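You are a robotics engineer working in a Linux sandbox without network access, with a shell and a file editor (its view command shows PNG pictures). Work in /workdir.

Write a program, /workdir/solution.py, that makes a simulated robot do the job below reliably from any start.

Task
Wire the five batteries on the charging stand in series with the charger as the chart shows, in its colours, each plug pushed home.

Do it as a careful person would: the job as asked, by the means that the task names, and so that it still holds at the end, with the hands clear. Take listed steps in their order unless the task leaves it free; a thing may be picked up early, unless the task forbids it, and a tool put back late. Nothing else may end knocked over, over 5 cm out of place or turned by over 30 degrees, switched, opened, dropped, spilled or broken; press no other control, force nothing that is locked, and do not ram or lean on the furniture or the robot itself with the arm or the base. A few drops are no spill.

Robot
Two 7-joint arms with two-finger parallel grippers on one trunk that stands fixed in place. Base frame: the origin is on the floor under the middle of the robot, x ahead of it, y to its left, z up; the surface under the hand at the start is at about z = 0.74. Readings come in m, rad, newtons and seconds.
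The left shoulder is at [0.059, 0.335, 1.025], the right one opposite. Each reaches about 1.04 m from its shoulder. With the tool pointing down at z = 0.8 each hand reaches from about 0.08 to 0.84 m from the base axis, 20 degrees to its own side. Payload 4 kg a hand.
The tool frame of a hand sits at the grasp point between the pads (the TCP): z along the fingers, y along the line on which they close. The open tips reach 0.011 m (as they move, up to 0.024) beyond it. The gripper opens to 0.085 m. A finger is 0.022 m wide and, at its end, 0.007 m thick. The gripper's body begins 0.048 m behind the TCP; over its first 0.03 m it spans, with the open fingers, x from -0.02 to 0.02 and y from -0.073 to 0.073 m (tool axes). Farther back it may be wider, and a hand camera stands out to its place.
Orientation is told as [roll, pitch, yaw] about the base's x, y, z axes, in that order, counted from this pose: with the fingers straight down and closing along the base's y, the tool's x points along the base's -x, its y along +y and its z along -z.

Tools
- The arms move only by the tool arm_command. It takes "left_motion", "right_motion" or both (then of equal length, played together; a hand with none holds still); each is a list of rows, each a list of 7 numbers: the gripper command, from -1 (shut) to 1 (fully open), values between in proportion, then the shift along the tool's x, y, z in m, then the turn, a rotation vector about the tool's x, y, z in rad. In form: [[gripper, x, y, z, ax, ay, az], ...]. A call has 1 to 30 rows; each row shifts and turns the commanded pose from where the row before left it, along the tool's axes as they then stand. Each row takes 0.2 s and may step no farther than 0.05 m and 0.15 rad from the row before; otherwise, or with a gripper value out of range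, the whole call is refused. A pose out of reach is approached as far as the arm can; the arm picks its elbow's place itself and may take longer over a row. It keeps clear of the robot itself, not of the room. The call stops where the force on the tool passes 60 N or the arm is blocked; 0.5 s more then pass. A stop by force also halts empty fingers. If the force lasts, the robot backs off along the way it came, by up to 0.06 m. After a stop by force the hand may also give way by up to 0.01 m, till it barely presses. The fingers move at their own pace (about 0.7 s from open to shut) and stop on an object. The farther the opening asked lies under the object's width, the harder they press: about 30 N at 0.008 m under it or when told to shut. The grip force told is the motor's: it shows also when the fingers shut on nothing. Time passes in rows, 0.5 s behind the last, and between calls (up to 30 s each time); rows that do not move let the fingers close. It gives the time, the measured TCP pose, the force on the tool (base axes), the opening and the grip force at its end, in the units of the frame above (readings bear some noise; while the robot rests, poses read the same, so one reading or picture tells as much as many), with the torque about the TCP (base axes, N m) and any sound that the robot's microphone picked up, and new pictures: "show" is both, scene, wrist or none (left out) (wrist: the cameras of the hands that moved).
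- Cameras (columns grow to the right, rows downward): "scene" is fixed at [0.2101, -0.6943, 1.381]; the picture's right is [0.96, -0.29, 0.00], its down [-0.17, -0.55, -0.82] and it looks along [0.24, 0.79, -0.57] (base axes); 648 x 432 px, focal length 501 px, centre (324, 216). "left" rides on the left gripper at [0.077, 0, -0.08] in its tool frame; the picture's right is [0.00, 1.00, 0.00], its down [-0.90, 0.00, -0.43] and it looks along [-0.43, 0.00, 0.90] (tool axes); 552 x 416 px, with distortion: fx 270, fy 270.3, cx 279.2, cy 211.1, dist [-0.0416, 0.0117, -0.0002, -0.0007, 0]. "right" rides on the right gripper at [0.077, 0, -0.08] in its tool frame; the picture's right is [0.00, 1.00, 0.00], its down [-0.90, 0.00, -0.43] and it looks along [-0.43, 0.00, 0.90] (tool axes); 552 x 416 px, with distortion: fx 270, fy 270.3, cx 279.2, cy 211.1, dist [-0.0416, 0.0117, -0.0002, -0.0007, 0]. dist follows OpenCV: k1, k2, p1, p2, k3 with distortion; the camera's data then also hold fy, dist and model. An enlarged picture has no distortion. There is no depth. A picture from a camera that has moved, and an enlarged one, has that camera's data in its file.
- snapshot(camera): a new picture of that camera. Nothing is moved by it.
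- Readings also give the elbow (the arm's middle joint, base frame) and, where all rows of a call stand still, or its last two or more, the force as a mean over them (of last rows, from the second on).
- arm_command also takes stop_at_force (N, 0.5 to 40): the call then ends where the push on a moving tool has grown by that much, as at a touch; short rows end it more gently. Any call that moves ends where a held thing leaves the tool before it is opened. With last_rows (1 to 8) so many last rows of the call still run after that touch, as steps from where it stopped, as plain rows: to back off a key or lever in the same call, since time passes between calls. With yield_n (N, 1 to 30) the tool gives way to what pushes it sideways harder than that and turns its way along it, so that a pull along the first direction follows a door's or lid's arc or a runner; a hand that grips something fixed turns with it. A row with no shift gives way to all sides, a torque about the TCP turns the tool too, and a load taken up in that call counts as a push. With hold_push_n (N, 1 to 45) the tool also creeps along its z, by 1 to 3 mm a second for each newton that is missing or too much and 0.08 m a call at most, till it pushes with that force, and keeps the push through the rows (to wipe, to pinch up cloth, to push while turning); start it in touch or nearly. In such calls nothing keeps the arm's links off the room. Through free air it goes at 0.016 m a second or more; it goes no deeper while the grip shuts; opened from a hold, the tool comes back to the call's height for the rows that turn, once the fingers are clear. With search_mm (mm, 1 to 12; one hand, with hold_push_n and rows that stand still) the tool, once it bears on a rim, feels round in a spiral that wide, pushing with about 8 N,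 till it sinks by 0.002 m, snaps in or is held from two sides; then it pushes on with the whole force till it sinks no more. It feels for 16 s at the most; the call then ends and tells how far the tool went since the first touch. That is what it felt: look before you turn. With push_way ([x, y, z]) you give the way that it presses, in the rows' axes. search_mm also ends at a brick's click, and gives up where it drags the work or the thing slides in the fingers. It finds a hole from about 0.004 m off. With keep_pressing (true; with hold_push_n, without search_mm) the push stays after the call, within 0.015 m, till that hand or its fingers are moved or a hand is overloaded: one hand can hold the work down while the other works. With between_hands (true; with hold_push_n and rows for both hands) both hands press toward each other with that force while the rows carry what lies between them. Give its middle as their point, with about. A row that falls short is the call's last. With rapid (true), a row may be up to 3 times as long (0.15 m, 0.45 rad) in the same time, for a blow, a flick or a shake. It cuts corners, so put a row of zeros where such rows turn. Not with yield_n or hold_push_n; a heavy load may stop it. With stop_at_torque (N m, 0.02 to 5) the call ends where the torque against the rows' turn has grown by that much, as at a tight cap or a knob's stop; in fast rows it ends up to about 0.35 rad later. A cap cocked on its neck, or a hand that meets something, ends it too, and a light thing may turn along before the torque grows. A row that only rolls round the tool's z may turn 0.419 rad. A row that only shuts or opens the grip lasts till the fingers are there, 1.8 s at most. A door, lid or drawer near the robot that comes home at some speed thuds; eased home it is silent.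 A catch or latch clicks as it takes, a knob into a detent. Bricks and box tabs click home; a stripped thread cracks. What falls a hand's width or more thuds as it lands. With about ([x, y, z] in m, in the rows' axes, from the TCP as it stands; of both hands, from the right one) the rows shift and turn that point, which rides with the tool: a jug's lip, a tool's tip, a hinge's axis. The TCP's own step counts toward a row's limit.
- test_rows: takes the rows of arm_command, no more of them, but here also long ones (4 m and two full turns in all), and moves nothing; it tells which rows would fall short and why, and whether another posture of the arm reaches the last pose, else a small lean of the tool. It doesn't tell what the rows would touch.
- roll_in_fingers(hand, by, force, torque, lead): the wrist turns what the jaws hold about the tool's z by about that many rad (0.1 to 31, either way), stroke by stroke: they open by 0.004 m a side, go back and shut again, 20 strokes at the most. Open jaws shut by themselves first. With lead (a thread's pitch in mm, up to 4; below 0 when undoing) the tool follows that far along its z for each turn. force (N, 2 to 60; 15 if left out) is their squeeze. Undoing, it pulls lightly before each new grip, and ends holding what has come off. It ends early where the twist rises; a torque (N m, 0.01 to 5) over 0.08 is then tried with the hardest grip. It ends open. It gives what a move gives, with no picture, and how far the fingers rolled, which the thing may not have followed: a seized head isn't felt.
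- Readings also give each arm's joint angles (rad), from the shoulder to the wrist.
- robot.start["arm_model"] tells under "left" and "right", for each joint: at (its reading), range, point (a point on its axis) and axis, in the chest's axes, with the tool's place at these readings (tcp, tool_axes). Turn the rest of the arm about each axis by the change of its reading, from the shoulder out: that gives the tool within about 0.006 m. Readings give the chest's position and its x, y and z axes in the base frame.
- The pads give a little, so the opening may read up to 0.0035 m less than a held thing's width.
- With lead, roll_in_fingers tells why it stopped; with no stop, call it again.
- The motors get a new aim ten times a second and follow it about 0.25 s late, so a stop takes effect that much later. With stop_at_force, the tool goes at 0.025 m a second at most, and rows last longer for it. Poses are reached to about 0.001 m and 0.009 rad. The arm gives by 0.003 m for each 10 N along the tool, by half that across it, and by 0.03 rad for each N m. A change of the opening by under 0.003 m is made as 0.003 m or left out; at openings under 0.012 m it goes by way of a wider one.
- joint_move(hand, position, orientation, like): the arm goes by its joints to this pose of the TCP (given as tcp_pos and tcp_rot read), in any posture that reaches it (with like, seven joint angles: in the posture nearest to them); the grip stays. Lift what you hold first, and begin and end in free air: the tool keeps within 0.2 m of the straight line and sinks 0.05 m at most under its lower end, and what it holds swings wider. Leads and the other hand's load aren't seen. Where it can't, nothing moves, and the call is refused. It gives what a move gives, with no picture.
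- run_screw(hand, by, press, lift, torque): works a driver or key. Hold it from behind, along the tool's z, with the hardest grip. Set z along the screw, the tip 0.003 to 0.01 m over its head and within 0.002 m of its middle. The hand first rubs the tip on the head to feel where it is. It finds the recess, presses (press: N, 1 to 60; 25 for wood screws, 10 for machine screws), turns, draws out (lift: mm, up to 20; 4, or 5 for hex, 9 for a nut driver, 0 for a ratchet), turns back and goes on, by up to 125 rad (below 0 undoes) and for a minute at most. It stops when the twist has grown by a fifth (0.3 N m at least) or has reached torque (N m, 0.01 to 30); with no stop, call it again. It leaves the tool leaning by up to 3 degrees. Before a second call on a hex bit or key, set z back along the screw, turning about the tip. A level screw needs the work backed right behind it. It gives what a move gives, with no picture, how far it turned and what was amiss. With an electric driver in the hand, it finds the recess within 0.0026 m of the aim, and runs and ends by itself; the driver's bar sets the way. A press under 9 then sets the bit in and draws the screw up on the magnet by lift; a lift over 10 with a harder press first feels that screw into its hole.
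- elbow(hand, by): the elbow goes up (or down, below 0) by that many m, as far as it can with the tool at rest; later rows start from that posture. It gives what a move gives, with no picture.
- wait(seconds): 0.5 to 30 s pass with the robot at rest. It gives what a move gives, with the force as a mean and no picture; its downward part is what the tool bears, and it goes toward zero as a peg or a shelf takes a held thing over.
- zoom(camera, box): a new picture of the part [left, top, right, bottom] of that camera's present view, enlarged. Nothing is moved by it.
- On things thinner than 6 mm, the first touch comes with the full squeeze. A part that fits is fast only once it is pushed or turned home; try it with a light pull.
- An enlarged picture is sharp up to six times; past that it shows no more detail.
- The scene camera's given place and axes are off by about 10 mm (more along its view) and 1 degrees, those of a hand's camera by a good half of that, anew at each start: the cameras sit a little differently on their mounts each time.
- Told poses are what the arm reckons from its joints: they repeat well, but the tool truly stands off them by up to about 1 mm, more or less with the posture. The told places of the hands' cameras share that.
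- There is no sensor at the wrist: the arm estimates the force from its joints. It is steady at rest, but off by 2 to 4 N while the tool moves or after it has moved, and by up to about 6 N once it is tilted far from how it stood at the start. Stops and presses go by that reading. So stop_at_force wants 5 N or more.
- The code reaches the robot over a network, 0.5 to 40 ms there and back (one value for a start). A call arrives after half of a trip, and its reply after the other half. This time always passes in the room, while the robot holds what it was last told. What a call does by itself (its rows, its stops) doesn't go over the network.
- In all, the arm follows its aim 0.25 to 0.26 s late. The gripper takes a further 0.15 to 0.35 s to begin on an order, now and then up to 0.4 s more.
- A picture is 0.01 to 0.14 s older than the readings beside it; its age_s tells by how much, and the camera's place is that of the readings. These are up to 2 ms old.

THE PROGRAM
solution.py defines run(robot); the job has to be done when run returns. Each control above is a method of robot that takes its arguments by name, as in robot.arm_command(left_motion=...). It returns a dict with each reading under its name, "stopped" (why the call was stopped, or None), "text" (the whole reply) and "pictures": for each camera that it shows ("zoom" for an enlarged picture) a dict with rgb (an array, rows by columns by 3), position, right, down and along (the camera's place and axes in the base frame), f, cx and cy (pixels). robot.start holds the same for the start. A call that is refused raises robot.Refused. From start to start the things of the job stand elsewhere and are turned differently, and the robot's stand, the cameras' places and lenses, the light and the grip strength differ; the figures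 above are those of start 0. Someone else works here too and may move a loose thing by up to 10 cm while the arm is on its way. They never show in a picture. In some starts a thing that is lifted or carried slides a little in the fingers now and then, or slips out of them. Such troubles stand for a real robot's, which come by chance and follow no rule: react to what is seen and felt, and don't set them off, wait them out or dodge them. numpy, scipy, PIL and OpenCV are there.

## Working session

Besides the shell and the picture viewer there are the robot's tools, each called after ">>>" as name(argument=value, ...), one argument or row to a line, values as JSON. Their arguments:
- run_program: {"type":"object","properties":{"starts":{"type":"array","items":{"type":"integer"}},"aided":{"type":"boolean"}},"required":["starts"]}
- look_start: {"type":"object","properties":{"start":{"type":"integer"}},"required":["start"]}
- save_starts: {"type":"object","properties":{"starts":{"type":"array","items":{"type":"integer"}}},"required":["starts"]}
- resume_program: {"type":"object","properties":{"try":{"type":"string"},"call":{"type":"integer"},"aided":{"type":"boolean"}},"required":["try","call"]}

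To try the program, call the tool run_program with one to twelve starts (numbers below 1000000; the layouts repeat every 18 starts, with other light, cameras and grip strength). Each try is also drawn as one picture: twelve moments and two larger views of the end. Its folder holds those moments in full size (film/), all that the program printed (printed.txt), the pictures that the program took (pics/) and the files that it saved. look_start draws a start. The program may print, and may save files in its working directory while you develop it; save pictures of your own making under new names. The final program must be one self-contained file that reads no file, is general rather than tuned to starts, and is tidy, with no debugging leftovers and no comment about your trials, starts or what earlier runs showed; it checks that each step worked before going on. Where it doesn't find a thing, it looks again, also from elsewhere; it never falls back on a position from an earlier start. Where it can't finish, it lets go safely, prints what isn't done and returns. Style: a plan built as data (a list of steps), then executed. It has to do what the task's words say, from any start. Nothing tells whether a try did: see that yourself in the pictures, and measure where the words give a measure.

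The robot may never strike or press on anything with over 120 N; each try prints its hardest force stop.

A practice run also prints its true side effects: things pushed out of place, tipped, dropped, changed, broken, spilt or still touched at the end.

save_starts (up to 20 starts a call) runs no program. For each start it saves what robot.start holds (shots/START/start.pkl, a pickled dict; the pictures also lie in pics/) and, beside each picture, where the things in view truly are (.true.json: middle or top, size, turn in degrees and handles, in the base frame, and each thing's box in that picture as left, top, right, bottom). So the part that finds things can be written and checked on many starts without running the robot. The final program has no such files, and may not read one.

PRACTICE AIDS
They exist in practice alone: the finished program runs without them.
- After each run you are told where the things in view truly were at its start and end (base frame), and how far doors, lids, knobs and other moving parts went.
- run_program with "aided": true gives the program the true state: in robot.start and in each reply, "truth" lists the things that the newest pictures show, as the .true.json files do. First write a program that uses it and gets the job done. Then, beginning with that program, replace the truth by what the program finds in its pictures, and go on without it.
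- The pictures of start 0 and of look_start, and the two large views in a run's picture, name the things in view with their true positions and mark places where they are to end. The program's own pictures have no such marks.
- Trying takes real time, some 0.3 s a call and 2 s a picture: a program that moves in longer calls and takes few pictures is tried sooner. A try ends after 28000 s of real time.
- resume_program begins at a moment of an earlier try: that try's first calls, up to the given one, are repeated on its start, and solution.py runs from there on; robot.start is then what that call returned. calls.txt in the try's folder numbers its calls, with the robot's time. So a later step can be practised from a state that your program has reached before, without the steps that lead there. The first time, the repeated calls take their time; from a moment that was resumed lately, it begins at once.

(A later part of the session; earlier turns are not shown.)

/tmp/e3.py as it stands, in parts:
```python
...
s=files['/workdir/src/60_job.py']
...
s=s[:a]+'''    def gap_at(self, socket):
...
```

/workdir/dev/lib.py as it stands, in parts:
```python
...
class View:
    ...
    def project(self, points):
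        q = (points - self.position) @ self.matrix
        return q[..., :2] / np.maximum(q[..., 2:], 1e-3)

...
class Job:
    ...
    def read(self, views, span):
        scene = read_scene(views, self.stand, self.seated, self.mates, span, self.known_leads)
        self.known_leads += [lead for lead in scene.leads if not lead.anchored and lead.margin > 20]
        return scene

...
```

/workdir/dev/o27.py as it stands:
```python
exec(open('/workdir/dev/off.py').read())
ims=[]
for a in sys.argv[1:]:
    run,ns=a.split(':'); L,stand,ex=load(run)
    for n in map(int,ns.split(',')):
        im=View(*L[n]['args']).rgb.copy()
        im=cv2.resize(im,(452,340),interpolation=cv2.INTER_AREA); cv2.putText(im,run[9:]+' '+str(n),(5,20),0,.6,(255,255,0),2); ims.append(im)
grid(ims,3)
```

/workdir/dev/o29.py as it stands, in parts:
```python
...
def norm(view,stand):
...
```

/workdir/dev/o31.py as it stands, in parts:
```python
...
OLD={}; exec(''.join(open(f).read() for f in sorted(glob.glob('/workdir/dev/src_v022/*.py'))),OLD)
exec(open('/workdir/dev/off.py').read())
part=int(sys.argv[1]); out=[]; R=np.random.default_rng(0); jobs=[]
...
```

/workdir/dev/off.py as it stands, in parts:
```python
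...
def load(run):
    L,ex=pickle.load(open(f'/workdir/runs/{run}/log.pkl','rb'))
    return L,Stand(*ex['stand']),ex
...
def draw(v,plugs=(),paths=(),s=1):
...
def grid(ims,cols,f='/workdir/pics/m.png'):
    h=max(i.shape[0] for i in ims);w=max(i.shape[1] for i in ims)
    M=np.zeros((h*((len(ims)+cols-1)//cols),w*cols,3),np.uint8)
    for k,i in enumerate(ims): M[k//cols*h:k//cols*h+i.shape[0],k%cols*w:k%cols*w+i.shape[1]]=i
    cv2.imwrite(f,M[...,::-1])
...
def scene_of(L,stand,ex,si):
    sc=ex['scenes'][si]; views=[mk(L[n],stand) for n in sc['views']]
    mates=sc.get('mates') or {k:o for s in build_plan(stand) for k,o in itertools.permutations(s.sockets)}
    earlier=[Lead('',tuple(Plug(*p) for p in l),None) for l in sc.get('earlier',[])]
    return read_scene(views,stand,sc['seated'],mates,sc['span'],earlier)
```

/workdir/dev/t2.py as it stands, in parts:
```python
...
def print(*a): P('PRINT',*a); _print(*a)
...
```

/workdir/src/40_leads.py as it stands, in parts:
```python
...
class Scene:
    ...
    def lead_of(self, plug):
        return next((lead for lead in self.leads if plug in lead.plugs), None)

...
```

```bash
cd /workdir; grep -v "  mv\|again\| gap " runs/026_start21006/log.txt | awk '/\[ *(3[5-9][0-9]|[4-9][0-9][0-9]|10[0-9][0-9]|11[0-3][0-9])s/' | cut -c1-260 | sed 's/LONE.*//' | grep -v ODD
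```

```text
[ 370s c209 v49] SEARCH time: 369.8 / left_tcp_pos: [0.4411, 0.5403, 1.0595] / left_tcp_rot: [0.003, 0.002, 1.194] / left_ft_force: [-0.8, 0.0, 1.1] / left_mean force: [-1.08, -0.01, 1.27] / left_wrist_torque: [0.03, -0.07, 0.02] / left_opening: 0.0851 / left_
[ 375s c215 v49] inserted snap True
[ 381s c221 v52] scene9 3.8s bla(0.394,-0.133,0.746 y6 p0 s0.66)-bla(0.378,-0.098,0.749 y39 p5 s0.63) m100 
[ 381s c221 v52] MOVE 0.7s bla(0.378,-0.098,0.749 y39 p5 s0.63) -> 11 left cov 0.0 tilt 0.52 back 0.021 w 0.021 sh 0.0015 rev 0 dir 1 cost 0.93 DRAW [-0.0219  0.0121]
[ 420s c237 v56] scene10 3.8s bla(0.395,-0.136,0.749 y4 p6 s0.67)-bla(0.378,-0.099,0.747 y41 p0 s0.63) m102 
[ 420s c237 v56] TUG 3.0s bla(0.378,-0.099,0.747 y41 p0 s0.63) -> 11 right cov 0.0 pinch [ 0.3015 -0.1664  0.7651] pull [ 0.0651 -0.1571  0.    ] yaw -0.56 cost 1.60
[ 458s c252 v59] scene11 6.8s bla(0.451,-0.265,0.747 y18 p0 s0.62)-bla(0.431,-0.245,0.747 y52 p0 s0.57) m79 
[ 458s c252 v59] TUG 2.8s bla(0.431,-0.245,0.747 y52 p0 s0.57) -> 9 right cov None pinch [ 0.3673 -0.2917  0.7651] pull [0.0283 0.0283 0.    ] yaw -0.24 cost 0.80
[ 491s c266 v62] scene12 6.2s bla(0.481,-0.249,0.749 y13 p5 s0.62)-bla(0.465,-0.227,0.747 y44 p0 s0.60) m81 
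[ 491s c266 v62] TUG 2.8s bla(0.481,-0.249,0.749 y13 p5 s0.62) -> 9 right cov None pinch [ 0.3908 -0.2693  0.7651] pull [-0.0283  0.0283  0.    ] yaw -0.24 cost 0.83
[ 524s c280 v65] scene13 5.7s bla(0.454,-0.237,0.749 y4 p5 s0.62)-bla(0.443,-0.213,0.747 y34 p0 s0.60) m80 
[ 524s c280 v65] TUG 2.8s bla(0.443,-0.213,0.747 y34 p0 s0.60) -> 11 right cov None pinch [ 0.3619 -0.2703  0.7651] pull [-0.   -0.04  0.  ] yaw -0.54 cost 0.98
[ 558s c294 v68] scene14 5.1s bla(0.451,-0.263,0.747 y14 p0 s0.62)-bla(0.434,-0.243,0.747 y45 p0 s0.60) m100 
[ 558s c294 v68] TUG 2.1s bla(0.434,-0.243,0.747 y45 p0 s0.60) -> 9 right cov None pinch [ 0.3555 -0.2853  0.7651] pull [0.0153 0.037  0.    ] yaw -0.21 cost 0.69
[ 589s c308 v71] scene15 4.9s bla(0.467,-0.250,0.749 y-1 p6 s0.62)-bla(0.455,-0.222,0.747 y33 p0 s0.62) m81 
[ 589s c308 v71] TUG 3.1s bla(0.455,-0.222,0.747 y33 p0 s0.62) -> 9 right cov None pinch [ 0.3692 -0.2499  0.7651] pull [-0.0283  0.0283  0.    ] yaw -0.07 cost 0.68
[ 621s c322 v74] scene16 4.3s bla(0.438,-0.234,0.749 y-7 p5 s0.61)-bla(0.431,-0.208,0.747 y24 p0 s0.61) m81 
[ 621s c322 v74] TUG 2.8s bla(0.431,-0.208,0.747 y24 p0 s0.61) -> 11 left cov None pinch [ 0.3023 -0.2603  0.7651] pull [-0.0283 -0.0283  0.    ] yaw 0.23 cost 0.65
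[ 677s c340 v77] scene17 6.3s bla(0.408,-0.250,0.748 y2 p0 s0.63)-bla(0.396,-0.227,0.747 y32 p0 s0.62) m81 
[ 677s c340 v77] TUG 4.6s bla(0.396,-0.227,0.747 y32 p0 s0.62) -> 9 left cov None pinch [ 0.3    -0.2527  0.7651] pull [0.   0.04 0.  ] yaw 3.23 cost 0.62
[ 726s c356 v80] scene18 4.1s bla(0.403,-0.243,0.750 y-19 p6 s0.66)-bla(0.403,-0.211,0.747 y20 p0 s0.65) m84 
[ 726s c356 v80] MOVE 2.7s bla(0.403,-0.211,0.747 y20 p0 s0.65) -> 9 left cov None tilt 0.30 back 0.017 w 0.021 sh 0.0015 rev 0 dir 1 cost 3.54 
[ 759s c371 v84] scene19 4.9s bla(0.403,-0.242,0.750 y-18 p6 s0.65)-bla(0.404,-0.212,0.747 y18 p-3 s0.65) m104 
[ 759s c371 v84] TUG 3.3s bla(0.404,-0.212,0.747 y18 p-3 s0.65) -> 11 left cov None pinch [ 0.2894 -0.2443  0.7673] pull [ 0.0153 -0.037   0.    ] yaw 0.14 cost 0.69
[ 816s c389 v87] scene20 4.4s bla(0.415,-0.250,0.748 y-1 p0 s0.65)-bla(0.405,-0.222,0.747 y35 p0 s0.64) m82 
[ 816s c389 v87] TUG 2.5s bla(0.405,-0.222,0.747 y35 p0 s0.64) -> 9 left cov None pinch [ 0.2827 -0.2502  0.7651] pull [0.0153 0.037  0.    ] yaw -0.06 cost 0.71
[ 859s c405 v90] scene21 4.5s bla(0.423,-0.253,0.748 y-22 p0 s0.66)-bla(0.424,-0.219,0.747 y18 p0 s0.66) m84 
[ 859s c405 v90] MOVE 3.3s bla(0.423,-0.253,0.748 y-22 p0 s0.66) -> 9 right cov None tilt 0.20 back 0.017 w 0.021 sh -0.0015 rev 0 dir 1 cost 3.13 
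[ 882s c418 v94] scene22 5.3s bla(0.424,-0.253,0.750 y-20 p6 s0.75)-bla(0.423,-0.214,0.747 y21 p0 s0.73) m108 
[ 882s c418 v94] MOVE 1.9s bla(0.423,-0.214,0.747 y21 p0 s0.73) -> 11 right cov None tilt 0.20 back 0.017 w 0.021 sh 0.0015 rev 0 dir 1 cost 1.09 
[ 910s c433 v95] inserted snap True
[ 916s c439 v98] scene23 4.5s @11-bla(0.519,-0.258,0.747 y-29 p0 s0.83) m101 
[ 916s c439 v98] TUG 1.7s bla(0.519,-0.258,0.747 y-29 p0 s0.83) -> 9 left cov None pinch [ 0.452  -0.2187  0.7673] pull [-0.0919 -0.0919  0.    ] yaw -0.52 cost 2.17
[ 964s c455 v101] scene24 3.4s @11-bla(0.345,-0.286,0.746 y-124 p0 s0.80) m100 
[ 964s c455 v101] MOVE 0.4s bla(0.345,-0.286,0.746 y-124 p0 s0.80) -> 9 right cov None tilt 0.30 back 0.017 w 0.024 sh 0.0000 rev 0 dir 1 cost -0.05 
[1032s c504 v102] LAID
[1042s c511 v105] scene25 5.3s red(0.434,0.212,0.747 y11 p0 s0.87)-red(0.429,0.239,0.747 y8 p0 s0.86) m108 
[1042s c511 v105] MOVE 2.5s red(0.429,0.239,0.747 y8 p0 s0.86) -> 0 left cov None tilt 0.20 back 0.017 w 0.024 sh 0.0000 rev 0 dir 1 cost 0.02 
[1073s c527 v106] inserted snap True
[1079s c533 v109] scene26 5.7s @0-red(0.448,0.199,0.748 y-58 p0 s0.78) m102 
[1079s c533 v109] MOVE 0.5s red(0.448,0.199,0.748 y-58 p0 s0.78) -> 1 left cov 0.0 tilt 0.30 back 0.017 w 0.024 sh 0.0000 rev 1 dir 1 cost 0.71 DRAW [-0.0207  0.0342]
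[1112s c549 v110] inserted snap True
```

```bash
cd /workdir; cat > dev/o33.py <<'EOF'
# o33.py RUN scene:x,y ... crops around a point, with drawn plugs
exec(open('/workdir/dev/off.py').read())
run=sys.argv[1]; L,stand,ex=load(run); ims=[]; half=float(sys.argv[2])
for a in sys.argv[3:]:
    si,xy=a.split(':'); s=scene_of(L,stand,ex,int(si)); P=np.array([*map(float,xy.split(',')),0.747])
    print(si,[(p.colour,p.front,round(np.degrees(p.yaw)),round(np.degrees(p.pitch)),round(p.score,2)) for p in s.plugs if p.socket is None and s.lead_of(p)])
    for v in s.views[:3]:
        z=4; im=draw(v,[p for p in s.plugs if p.socket is None],[],z); u,w=(v.project(P)*z).astype(int); h=int(half*v.f/np.linalg.norm(P-v.position)*z)
        im=cv2.copyMakeBorder(im,h,h,h,h,cv2.BORDER_CONSTANT)[w:w+2*h,u:u+2*h]
        im=cv2.resize(im,(440,440),interpolation=cv2.INTER_AREA); cv2.putText(im,si,(5,20),0,.6,(255,255,0),2); ims.append(im)
grid(ims,3)
EOF
python3 dev/o33.py 026_start21006 0.09 9:0.36,-0.13 12:0.44,-0.25 18:0.37,-0.23
```

```text
9 [('black', array([ 0.3934, -0.1334,  0.7466]), 7, 0, 0.71), ('black', array([ 0.3777, -0.0973,  0.7466]), 43, 0, 0.65)]
12 [('black', array([ 0.4649, -0.2272,  0.7467]), 44, 0, 0.69), ('black', array([ 0.481 , -0.249 ,  0.7493]), 14, 6, 0.69)]
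18 [('black', array([ 0.4031, -0.211 ,  0.7468]), 21, 0, 0.72), ('black', array([ 0.4031, -0.2426,  0.7502]), -19, 7, 0.74)]
```

View /workdir/pics/m.png

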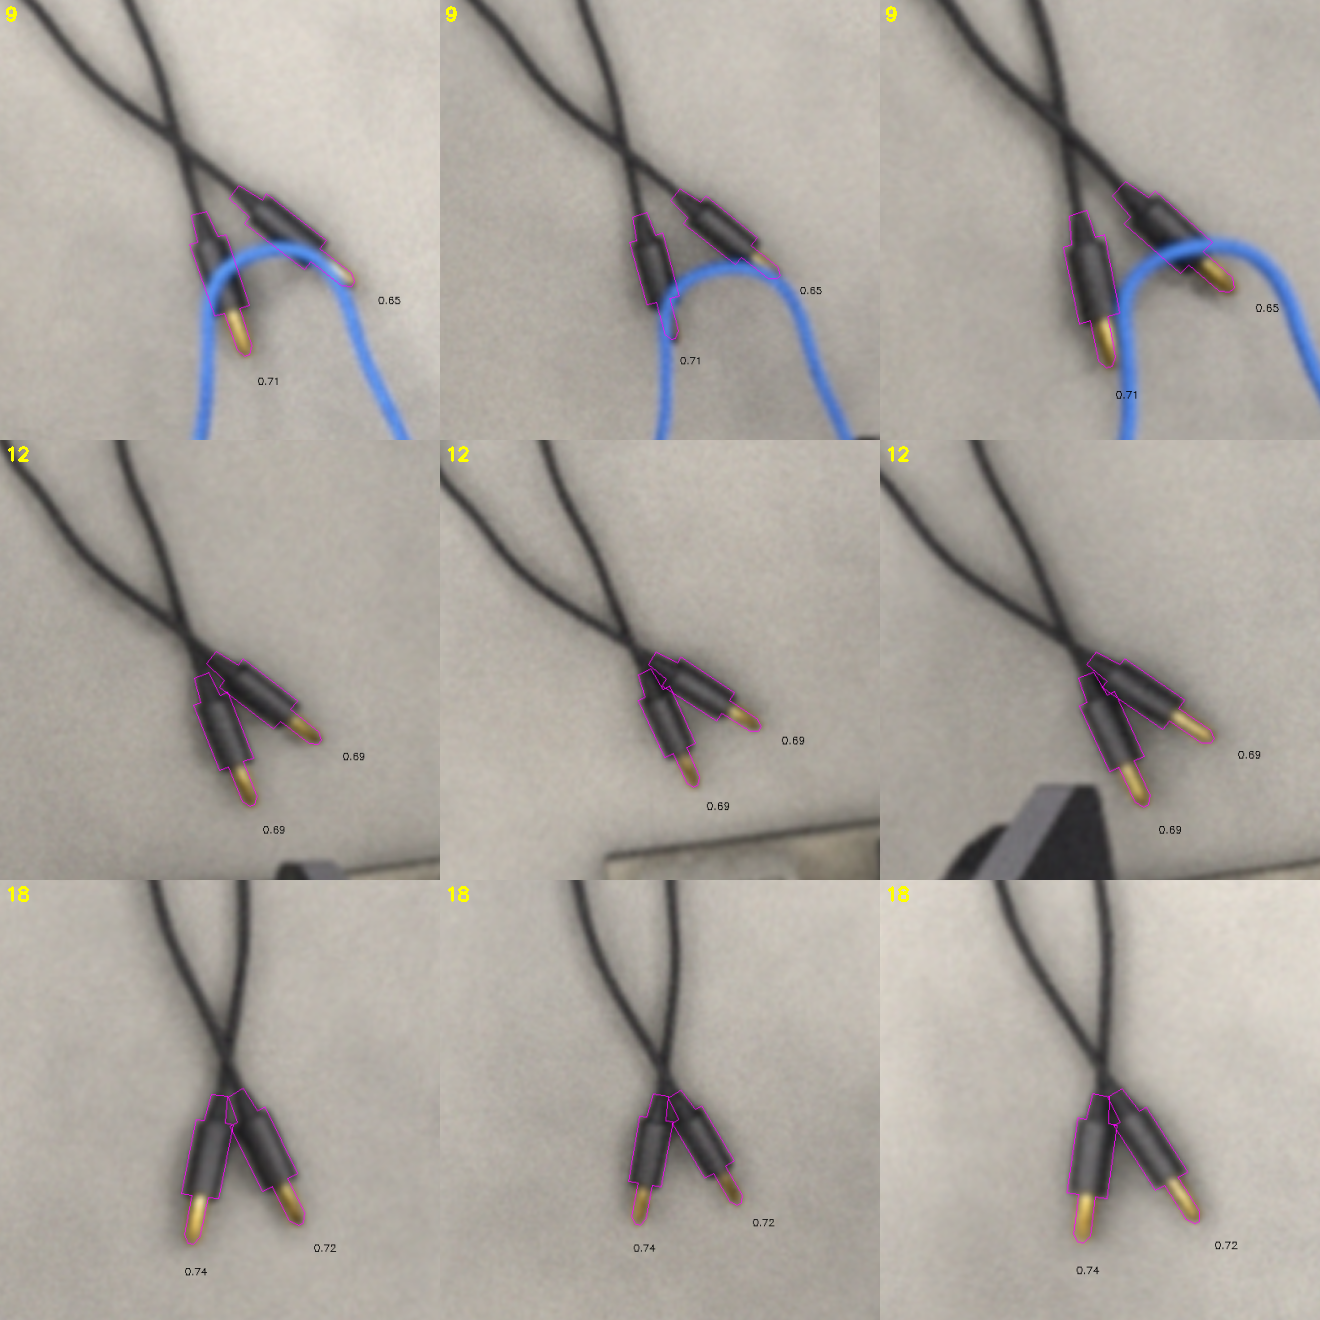

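```bash
cd /workdir; awk '/\[ *(9[6-9][0-9]|10[0-3][0-9])s/' runs/026_start21006/log.txt | cut -c1-150 | awk 'NR<14||NR>38'; awk '/\[ *(11[1-9][0-9]|12[0-9][0-9])s/' runs/026_start21006/log.txt | grep -v " gap .* 0.0$" | cut -c1-190;  python3 dev/o27.py 026_start21006:96,99,101,102,103,111
```

```text
[ 964s c455 v101] scene24 3.4s @11-bla(0.345,-0.286,0.746 y-124 p0 s0.80) m100 LONE []
[ 964s c455 v101] MOVE 0.4s bla(0.345,-0.286,0.746 y-124 p0 s0.80) -> 9 right cov None tilt 0.30 back 0.017 w 0.024 sh 0.0000 rev 0 dir 1 cost -0.05 
[ 972s c457 v102] again [-1.2 -0.3  0. ] -0.01 0.66
[ 976s c460 v102]   mv r err [-0.  -0.1 -0.2] F [ 0.8 -1.1 -0.9] op 0.0141 gf 37.0   
[ 989s c465 v102]   mv r err [-2.4  0.5 -0.4] F [-4.   0.5  1.2] op 0.0141 gf 37.3   
[ 990s c466 v102]   mv r err [-5.4 -0.  -0.9] F [-9.1 -0.1  1.7] op 0.0141 gf 36.9   
[ 991s c467 v102]   mv r err [-7.8 -0.2 -1.4] F [-13.8  -1.7   4.5] op 0.0141 gf 36.6   
[ 992s c468 v102]   mv r err [-11.2   0.4  -3.3] F [-18.7  -1.1   2.2] op 0.0141 gf 36.7   
[ 992s c469 v102]   mv r err [-12.6   0.4  -3.8] F [-19.8  -1.3   0.9] op 0.0141 gf 36.4   
[ 993s c470 v102]   mv r err [-14.2   0.8  -4.1] F [-23.4  -1.2   1.9] op 0.0141 gf 36.7   
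[ 994s c471 v102]   mv r err [-14.4   1.   -4.8] F [-22.7  -0.5   0.3] op 0.0141 gf 36.7   
[ 994s c472 v102]   mv r err [-14.9   1.3  -5.3] F [-23.   -0.7  -1.9] op 0.0141 gf 36.9   
[ 995s c473 v102]   mv r err [-15.1   1.4  -4.2] F [-25.5  -1.9   0.7] op 0.0141 gf 36.8   
[1032s c504 v102] LAID
[1032s c504 v102] PRINT The black plug for minus of battery 5: the plug did not snap home. Looking again.
[1112s c549 v110] inserted snap True
[1176s c622 v157] scene27 4.8s @11-bla(0.446,-0.176,0.746 y20 p0 s0.75) m97 LONE []
[1176s c622 v157] MOVE 0.5s bla(0.446,-0.176,0.746 y20 p0 s0.75) -> 9 right cov None tilt 0.30 back 0.017 w 0.024 sh 0.0000 rev 0 dir 1 cost 0.17 
[1184s c624 v158] again [1.3 1.4 0. ] -0.00 0.72
[1188s c627 v158]   mv r err [-0.1 -0.1 -0.1] F [ 0.4 -1.4  1.2] op 0.0141 gf 36.9   
[1199s c632 v158]   mv r err [-4.2  0.6 -0.1] F [-7.4  0.7 -0.4] op 0.0141 gf 36.2   
[1200s c633 v158]   mv r err [-6.7  0.1  0.1] F [-11.2  -1.9   2.1] op 0.0141 gf 35.9   
[1200s c634 v158]   mv r err [-6.5  1.1 -0.6] F [-10.5   0.2   1. ] op 0.0141 gf 37.4  heard: snap 
[1201s c635 v158]   mv r err [0.  0.  0.1] F [ 0.7  0.2 -2.3] op 0.0141 gf 37.1   
[1204s c637 v158] inserted snap True
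[1270s c711 v206] PRINT All twelve plugs are home, wired as the chart shows.
[1270s c711 v206] real 1414
```

View /workdir/pics/m.png

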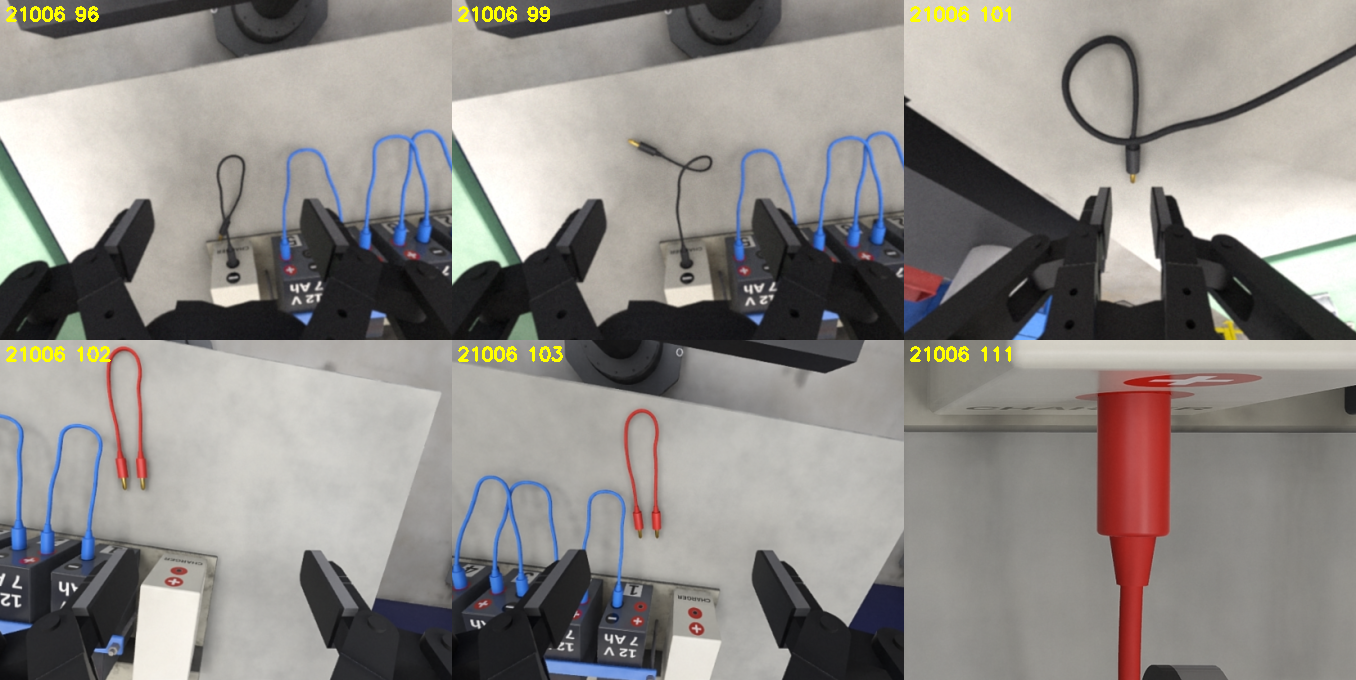

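```bash
cd /workdir && ls && wc -l src/*.py && cat dev/build.sh && cat src/10_head.py src/20_rig.py
```

```text
__pycache__
dev
pics
runs
shots
solution.py
src
start0
   90 src/10_head.py
  184 src/20_rig.py
  152 src/30_stand.py
  478 src/40_leads.py
  256 src/50_grasp.py
  443 src/60_job.py
 1603 total
#!/bin/bash
cd /workdir; cat src/*.py > dev/lib.py
if [ -n "$1" ]; then cat dev/lib.py dev/log.py dev/$1.py > solution.py; else cp dev/lib.py solution.py; fi
python3 -m py_compile solution.py
"""Wire five batteries in series with the charger, in the colours of the chart.

The hand cameras are calibrated on the signs of the stand, which also give the polarity of
every socket. The leads are found in several views from above, a plan of steps is built from
them, and each step is carried out and checked.
"""
import itertools
import re
from dataclasses import dataclass, field, replace

import cv2
import numpy as np
from scipy import ndimage
from scipy.optimize import least_squares
from scipy.spatial.transform import Rotation

HANDS = ("left", "right")
SIDE = {"left": 1.0, "right": -1.0}
COLOURS = ("red", "blue", "black")
UP = np.array([0.0, 0.0, 1.0])
TOOL_DOWN = np.diag([-1.0, 1.0, -1.0])

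# The robot (m, rad, N). The right arm is the left one's mirror image.
SHOULDER = np.array([0.059, 0.335, 1.025])
UPPER_ARM, FOREARM, HAND_LENGTH = 0.421, 0.314, 0.310
EASY_POSTURE = [-0.6, 0.4, 0.0, 1.4, 0.0, 1.4, 2.4]
CAMERA_AT = np.array([0.077, 0.0, -0.08])
CAMERA_ALONG = np.array([-0.43, 0.0, 0.90])
ARM_STIFFNESS = 2000.0
FULL_OPENING = 0.085
TIP_REACH = 0.0243
FINGER_HALF_WIDTH = 0.011

# The stand (m). Sockets are listed from left to right, from the middle of the row.
TABLE_Z = 0.74
SOCKET_HEIGHT = 0.0618
STAND_HEIGHT = 0.106
SOCKET_Y = np.array([0.2805] + [0.088 * (2 - k) + s for k in range(5) for s in (0.018, -0.018)] + [-0.2805])
SIGN_RISE = np.array([0.029] + [0.0274] * 10 + [0.029])

# A lead (m).
BARREL_LENGTH, BARREL_RADIUS = 0.028, 0.007
PIN_LENGTH, PIN_RADIUS = 0.018, 0.0029
BOOT_LENGTH = 0.010
CABLE_LENGTH, CABLE_RADIUS = 0.30, 0.0022


class Trouble(Exception):
    """A step did not work out."""


def unit(v):
    return v / np.maximum(np.linalg.norm(v, axis=-1, keepdims=True), 1e-9)


def ramp(x, low, high):
    return np.clip((x - low) / (high - low), 0.0, 1.0)


def wrap(angle):
    return (angle + np.pi) % (2 * np.pi) - np.pi


def turn(rotvec):
    return Rotation.from_rotvec(rotvec).as_matrix()


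def angle_between(a, b):
    return Rotation.from_matrix(a.T @ b).magnitude()


def heading(yaw, pitch=0.0):
    """The unit vector with this yaw that rises by this pitch."""
    yaw, pitch = np.broadcast_arrays(yaw, pitch)
    return np.stack([np.cos(yaw) * np.cos(pitch), np.sin(yaw) * np.cos(pitch), np.sin(pitch)], -1)


def tool_axes(tilt, yaw, reverse=False):
    """Axes of a tool whose fingers point down and, by tilt, toward the heading yaw.

    The camera is behind the fingers or, in reverse, ahead of them.
    """
    return Rotation.from_euler("xyz", [0.0, -tilt, yaw]).as_matrix() @ TOOL_DOWN @ turn([0.0, 0.0, np.pi * reverse])


def looking_at(target, distance, axes):
    """The tool pose with these axes whose camera has the target in the middle of its picture."""
    return target - axes @ (distance * CAMERA_ALONG + CAMERA_AT), axes


# ---------------------------------------------------------------- the arms

def outward_yaw(hand, axes):
    """How far the tool is turned to the arm's own side, within the one turn that the wrist can make."""
    return (SIDE[hand] * np.arctan2(-axes[1, 0], -axes[0, 0]) + 1.5) % (2 * np.pi) - 1.5


def strain(hand, pose):
    """How far a pose is beyond the easy reach of an arm with its elbow up: 0 within it, 1 at its limit."""
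    at, axes = pose
    mirror = np.array([1.0, SIDE[hand], 1.0])
    wrist = (at - HAND_LENGTH * axes[:, 2]) * mirror - SHOULDER
    reach = np.linalg.norm(wrist)
    stretch = max(0.0, (reach - 0.66) / 0.055, (0.31 - reach) / 0.042)
    if stretch > 1:
        return stretch
    along = (reach ** 2 + UPPER_ARM ** 2 - FOREARM ** 2) / (2 * reach)
    outward, swivels = unit(np.cross(UP, wrist)), np.linspace(0.0, 1.0, 21)
    around = np.outer(np.cos(swivels), np.cross(wrist / reach, outward)) + np.outer(np.sin(swivels), outward)
    elbows = along * wrist / reach + np.sqrt(UPPER_ARM ** 2 - along ** 2) * around
    x, y, z = ((wrist - elbows) * mirror @ axes).T / FOREARM
    rough = outward_yaw(hand, axes) - np.arctan2(wrist[1], wrist[0])
    twist = rough + wrap(-np.arctan2(SIDE[hand] * y, -x) - rough)
    free = (abs(twist - np.pi) < np.pi - 0.2) & (z > -0.36)
    swivel = swivels[free].min(initial=1.2)
    upright = 0.07 - elbows[0, :2] @ unit(wrist[:2])
    return max(stretch, (swivel - 0.25) / 0.6, upright / 0.06)


class Rig:
    """Moves the arms by absolute poses (position, axes) and keeps what was last read and heard."""

    def __init__(self, robot):
        self.robot = robot
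        self.reading = robot.start
        self.aim = {hand: self.pose(hand) for hand in HANDS}
        self.width = {hand: FULL_OPENING for hand in HANDS}
        self.mount_error = {hand: np.zeros(6) for hand in HANDS}
        self.heard = ""
        self.popped = False

    def pose(self, hand):
        axes = Rotation.from_euler("xyz", self.reading[hand + "_tcp_rot"]).as_matrix() @ TOOL_DOWN
        return np.array(self.reading[hand + "_tcp_pos"]), axes

    def opening(self, hand):
        return self.reading[hand + "_opening"]

    def force(self, hand):
        return np.array(self.reading[hand + "_ft_force"])

    def rows(self, hand, poses, step=0.048, swing=0.145):
        """Rows that lead on straight lines from the present aim through the poses."""
        grip = float(np.clip(2 * self.width[hand] / FULL_OPENING - 1, -1, 1))
        rows, (here, axes), ahead = [], self.aim[hand], list(poses)
        while ahead:
            yaw = outward_yaw(hand, ahead[0][1]) - outward_yaw(hand, axes)
            if abs(yaw) > 2.0:
                ahead.insert(0, (here + (ahead[0][0] - here) / 3, turn(UP * SIDE[hand] * yaw / 3) @ axes))
            there, new_axes = ahead.pop(0)
            spin = Rotation.from_matrix(axes.T @ new_axes).as_rotvec()
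            count = int(np.ceil(max(np.linalg.norm(there - here) / step, np.linalg.norm(spin) / swing, 1)))
            for k in range(count):
                shift = (axes @ turn(spin * k / count)).T @ (there - here) / count
                rows.append([grip, *shift.tolist(), *(spin / count).tolist()])
            here, axes = there, new_axes
        return rows

    def move(self, hand, *poses, width=None, step=0.048, still=0, pressing=False, **options):
        """Go through the poses, then rest for `still` rows. Tells whether the call ran to its end."""
        if width is not None:
            self.width[hand] = width
        poses = poses or (self.aim[hand],)
        rows = self.rows(hand, poses, step)
        rows += [[rows[0][0], 0, 0, 0, 0, 0, 0]] * still
        self.heard = ""
        for first in range(0, len(rows), 30):
            self.reading = self.robot.arm_command(**{hand + "_motion": rows[first:first + 30]}, **options)
            self.heard += " ".join(re.findall(r"heard: .*", self.reading["text"]))
            self.popped |= "pop" in self.heard
            if self.reading["stopped"]:
                self.aim[hand] = self.pose(hand)
                return False
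        self.aim[hand] = poses[-1]
        if not pressing:
            self.correct_aim(hand)
        return True

    def correct_aim(self, hand):
        """Keep the reckoned aim near the measured pose; a pose that fell short replaces it."""
        (aim, aim_axes), (at, axes) = self.aim[hand], self.pose(hand)
        share = 0.3 if self.is_at(hand, self.aim[hand], 0.0025, 0.02) else 1.0
        spin = Rotation.from_matrix(aim_axes.T @ axes).as_rotvec()
        self.aim[hand] = aim + share * (at - aim), aim_axes @ turn(share * spin)

    def is_at(self, hand, pose, distance=0.003, angle=0.03):
        at, axes = self.pose(hand)
        return np.linalg.norm(at - pose[0]) < distance and angle_between(axes, pose[1]) < angle

    def feel(self, hand, pose, force, step=0.005):
        """Go slowly to a pose and tell whether it got there. A first stop at this force may be the reading's noise."""
        for _ in range(2):
            if self.move(hand, pose, step=step, stop_at_force=force) or self.is_at(hand, pose, 0.004):
                return True
        return False

    def view(self, hand, box=None):
        """A picture of the hand's camera, or an enlarged one of this box in it."""
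        reply = self.robot.zoom(camera=hand, box=box) if box else self.robot.snapshot(camera=hand)
        picture = reply["pictures"]["zoom" if box else hand]
        return View(picture, hand, self.mount_error[hand], self.pose(hand), self.opening(hand))

    def park(self, hand):
        """Raise the hand and put it out of the other one's way."""
        at, axes = self.aim[hand]
        rest = np.array([0.44, SIDE[hand] * 0.54, 1.06]), tool_axes(0.0, SIDE[hand] * 1.2)
        if not self.is_at(hand, rest, 0.03, 0.3):
            self.move(hand, (np.r_[at[:2], max(at[2], TABLE_Z + 0.21)], axes), rest, width=FULL_OPENING)
        if self.contorted(hand) or not self.is_at(hand, rest, 0.03, 0.3):
            try:
                self.reading = self.robot.joint_move(hand=hand, position=rest[0].tolist(), like=EASY_POSTURE,
                                                     orientation=[0.0, 0.0, SIDE[hand] * 1.2])
            except self.robot.Refused:
                print(f"The {hand} arm cannot be unwound from here.")
            self.aim[hand] = self.pose(hand)

    def contorted(self, hand):
        """Whether the shoulder or the wrist has flipped over, the hand is wound up, or the elbow has sunk."""
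        angles = self.reading[hand + "_joint angles"]
        wound = angles[6] + outward_yaw(hand, self.pose(hand)[1]) < -1.0
        return angles[1] < 0 or abs(angles[4]) > 2.2 or wound or self.reading[hand + "_elbow"][2] < SHOULDER[2] + 0.1


# ---------------------------------------------------------------- pictures

class View:
    """A hand camera's picture without distortion, with the place it was taken from."""

    def __init__(self, picture, hand, mount_error, tool, opening):
        self.hand, self.tool, self.opening = hand, tool, opening
        self.f = picture["f"]
        self.lens = np.array([[self.f, 0, picture["cx"] - 0.5],
                              [0, picture.get("fy", self.f), picture["cy"] - 0.5], [0, 0, 1]])
        self.rgb = np.ascontiguousarray(picture["rgb"])
        if picture.get("dist") is not None:
            self.rgb = cv2.undistort(self.rgb, self.lens, np.array(picture["dist"], float))
        self.told = np.array(picture["position"]), np.array([picture[k] for k in ("right", "down", "along")]).T
        self.place(mount_error)

    def place(self, mount_error):
        position, axes = self.told
        self.position, self.axes = position + axes @ mount_error[:3], axes @ turn(mount_error[3:])
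        self.matrix = self.axes @ self.lens.T

    def project(self, points):
        q = (points - self.position) @ self.matrix
        return q[..., :2] / np.maximum(q[..., 2:], 1e-3)

    def rays(self, pixels):
        pixels = np.asarray(pixels, float)
        return unit(np.concatenate([pixels, np.ones_like(pixels[..., :1])], -1) @ np.linalg.inv(self.matrix))

    def on_level(self, pixels, z):
        rays = self.rays(pixels)
        return self.position + rays * ((z - self.position[2]) / np.minimum(rays[..., 2:], -1e-3))

    def shows(self, point, border=0):
        u, v = self.project(point)
        return border < u < self.rgb.shape[1] - border and border < v < self.rgb.shape[0] - border

    def box_around(self, point, share):
        """The box in the picture, of this share of its size, that has the point nearest to its middle."""
        size = np.array(self.rgb.shape[1::-1])
        corner = np.clip(self.project(point) - share * size / 2, 0, (1 - share) * size)
        return np.r_[corner, corner + share * size].astype(int).tolist()

    def sample(self, image, points):
        """The image's values where the points (at least a 2-D array of them) appear; 0 outside."""
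        pixels = self.project(points).astype(np.float32)
        flat = pixels.reshape(-1, pixels.shape[-2], 2)
        parts = [cv2.remap(image, flat[k:k + 30000], None, cv2.INTER_LINEAR) for k in range(0, len(flat), 30000)]
        return np.concatenate(parts).reshape(pixels.shape[:-1] + image.shape[2:])
```

```bash
cd /workdir && cat src/30_stand.py
```

```text
# ---------------------------------------------------------------- the stand

@dataclass
class Stand:
    """The row of sockets: its middle, the heading into the sockets, and which of them are plus."""
    middle: np.ndarray
    yaw: float
    plus: list = None

    @property
    def axes(self):
        return turn([0.0, 0.0, self.yaw])

    @property
    def inward(self):
        return heading(self.yaw)

    @property
    def left(self):
        return self.axes[:, 1]

    @property
    def table(self):
        return self.middle[2] - SOCKET_HEIGHT

    def at(self, inward, left, height):
        """A point given from the table's top under the middle of the row."""
        return self.middle + self.axes @ np.array([inward, left, height - SOCKET_HEIGHT])

    def local(self, points):
        return (points - self.middle) @ self.axes + SOCKET_HEIGHT * UP

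    def socket(self, index):
        return self.at(0.0, SOCKET_Y[index], SOCKET_HEIGHT)

    def sign(self, index):
        return self.socket(index) + SIGN_RISE[index] * UP


MARK_GRAIN = 0.00025


def mark_template(kind):
    """The look of a plus or a minus sign."""
    across, down = np.meshgrid(*[np.arange(-32, 33) * MARK_GRAIN] * 2)
    shape = (abs(across) < 0.006) & (abs(down) < 0.0015)
    shape = shape | shape.T if kind == "plus" else shape[4:-4]
    return cv2.GaussianBlur(shape.astype(np.float32), (0, 0), 1.5)


def find_mark(view, stand, point, kind, reach):
    """Where a mark near this point of the socket face is seen, and how well it matches."""
    if not view.shows(point, 12):
        return point, 0.0
    template, margin = mark_template(kind), int(reach / MARK_GRAIN)
    down, across = [(np.arange(n + 2 * margin) - n // 2 - margin) * MARK_GRAIN for n in template.shape]
    patch = view.sample(view.rgb, point + across[None, :, None] * stand.left + down[:, None, None] * UP)
    match = cv2.matchTemplate(patch[..., 1].astype(np.float32), template, cv2.TM_CCOEFF_NORMED)
    row, column = np.unravel_index(match.argmax(), match.shape)
    if not (0 < row < 2 * margin and 0 < column < 2 * margin):
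        return point, 0.0

    def peak(a, b, c):
        return (a - c) / min(2 * (a - 2 * b + c), -1e-9)

    rise = row - margin + peak(*match[row - 1:row + 2, column])
    side = column - margin + peak(*match[row, column - 1:column + 2])
    return point + MARK_GRAIN * (side * stand.left + rise * UP), float(match[row, column])


def spot_stand(view):
    """The stand's rough place and polarity from its red sockets and the red signs over them, or None."""
    rgb = cv2.GaussianBlur(view.rgb.astype(np.float32), (0, 0), 0.7)
    rgb = rgb / np.median(rgb[:150].reshape(-1, 3), axis=0)
    red = (rgb[..., 0] - rgb[..., 1]) / (rgb[..., 0] + rgb[..., 1] + 0.1) > 0.13
    _, _, stats, centres = cv2.connectedComponentsWithStats(red.astype(np.uint8))
    centres = centres[(stats[:, 4] >= 10) & (stats[:, 2:4].max(1) < 36)]
    level = TABLE_Z + SOCKET_HEIGHT
    low, high = view.on_level(centres, level), view.on_level(centres, level + SIGN_RISE[1])
    columns = low[np.linalg.norm(low[:, None, :2] - high[None, :, :2], axis=2).min(1, initial=1.0) < 0.012]
    guesses = []
    for (first, last), index in itertools.product(itertools.permutations(columns, 2), (9, 10)):
        span, yaw = SOCKET_Y[0] - SOCKET_Y[index], np.arctan2(last[0] - first[0], first[1] - last[1])
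        if abs(yaw) < 0.6 and abs(np.linalg.norm(last - first) / span - 1) < 0.15:
            places = first + np.outer(SOCKET_Y[0] - SOCKET_Y, last - first) / span
            gaps = np.linalg.norm(places[:, None] - columns, axis=2).min(1)
            plus = [True] + [bool(gaps[k] < gaps[k + 1 if k % 2 else k - 1]) for k in range(1, 11)] + [False]
            if gaps[plus].max() < 0.012:
                guesses.append((gaps[plus].sum(), Stand(places.mean(0), yaw, plus)))
    return min(guesses, key=lambda g: g[0])[1] if guesses else None


def fit_stand(stand, views):
    """The stand's pose and both cameras' mounts, fitted to the signs in the views; None if these do not fit."""
    state = np.r_[np.zeros(12), stand.middle, stand.yaw]
    first_guess, slack = state.copy(), np.r_[([0.02] * 3 + [0.03] * 3) * 2, 1.0, 1.0, 0.001, 1.0]

    def apply(state):
        for view in views:
            view.place(state[6 * HANDS.index(view.hand):][:6])
        return Stand(state[12:15].copy(), state[15], stand.plus)

    def misfit(state):
        fitted = apply(state)
        return np.concatenate([view.project(fitted.sign(k)) - pixel for view, k, pixel in seen]
                              + [(state - first_guess) / slack])

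    for reach in (0.028, 0.016, 0.008, 0.004):
        fitted, seen = apply(state), []
        for view, k in itertools.product(views, range(12)):
            point, match = find_mark(view, fitted, fitted.sign(k), "plus" if stand.plus[k] else "minus", reach)
            if match > 0.8:
                seen.append((view, k, view.project(point)))
        result = least_squares(misfit, state, loss="soft_l1", f_scale=0.4, x_scale=0.002)
        state = result.x
    enough = all(sum(view.hand == hand for view, _, _ in seen) >= 18 for hand in HANDS)
    if not enough or len({k for _, k, _ in seen}) < 12 or np.median(abs(result.fun)) > 0.8:
        return None
    return apply(state), dict(zip(HANDS, state[:12].reshape(2, 6)))


def calibration_views(rig, stand):
    """Views of the stand's signs with each hand's camera, from several sides."""
    views = []
    for hand in HANDS:
        for left, tilt, yaw, spin in [(0.0, 0.55, 0.0, 0.0), (0.12, 0.45, -0.4, 0.0), (0.15, 0.15, 0.0, 0.0),
                                      (0.15, 0.40, 0.0, -0.7), (0.15, 0.45, 0.6, 0.0)]:
            axes = tool_axes(tilt, stand.yaw + SIDE[hand] * yaw) @ turn([0.0, 0.0, SIDE[hand] * spin])
            rig.move(hand, looking_at(stand.at(0.0, SIDE[hand] * left, 0.085), 0.26, axes), width=FULL_OPENING, still=3)
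            views.append(rig.view(hand))
        if hand == "left":
            rig.park(hand)
    return views


def find_stand(rig):
    """Find the stand, read its polarity and calibrate the hand cameras on it."""
    for x, y, z, tilt in [(0.41, 0.02, 1.00, 0.40), (0.50, 0.0, 1.00, 0.40), (0.40, 0.10, 1.06, 0.25),
                          (0.42, -0.08, 1.04, 0.35), (0.36, 0.0, 0.98, 0.30)]:
        rig.park("right")
        if rig.contorted("left"):
            rig.park("left")
        rig.move("left", (np.array([x, y, z]), tool_axes(tilt, 0.0)), width=FULL_OPENING, still=2)
        first = rig.view("left")
        rough = spot_stand(first)
        fit = rough and fit_stand(rough, [first] + calibration_views(rig, rough))
        if fit:
            stand, rig.mount_error = fit
            return stand
    raise Trouble("the charging stand was not found")
```

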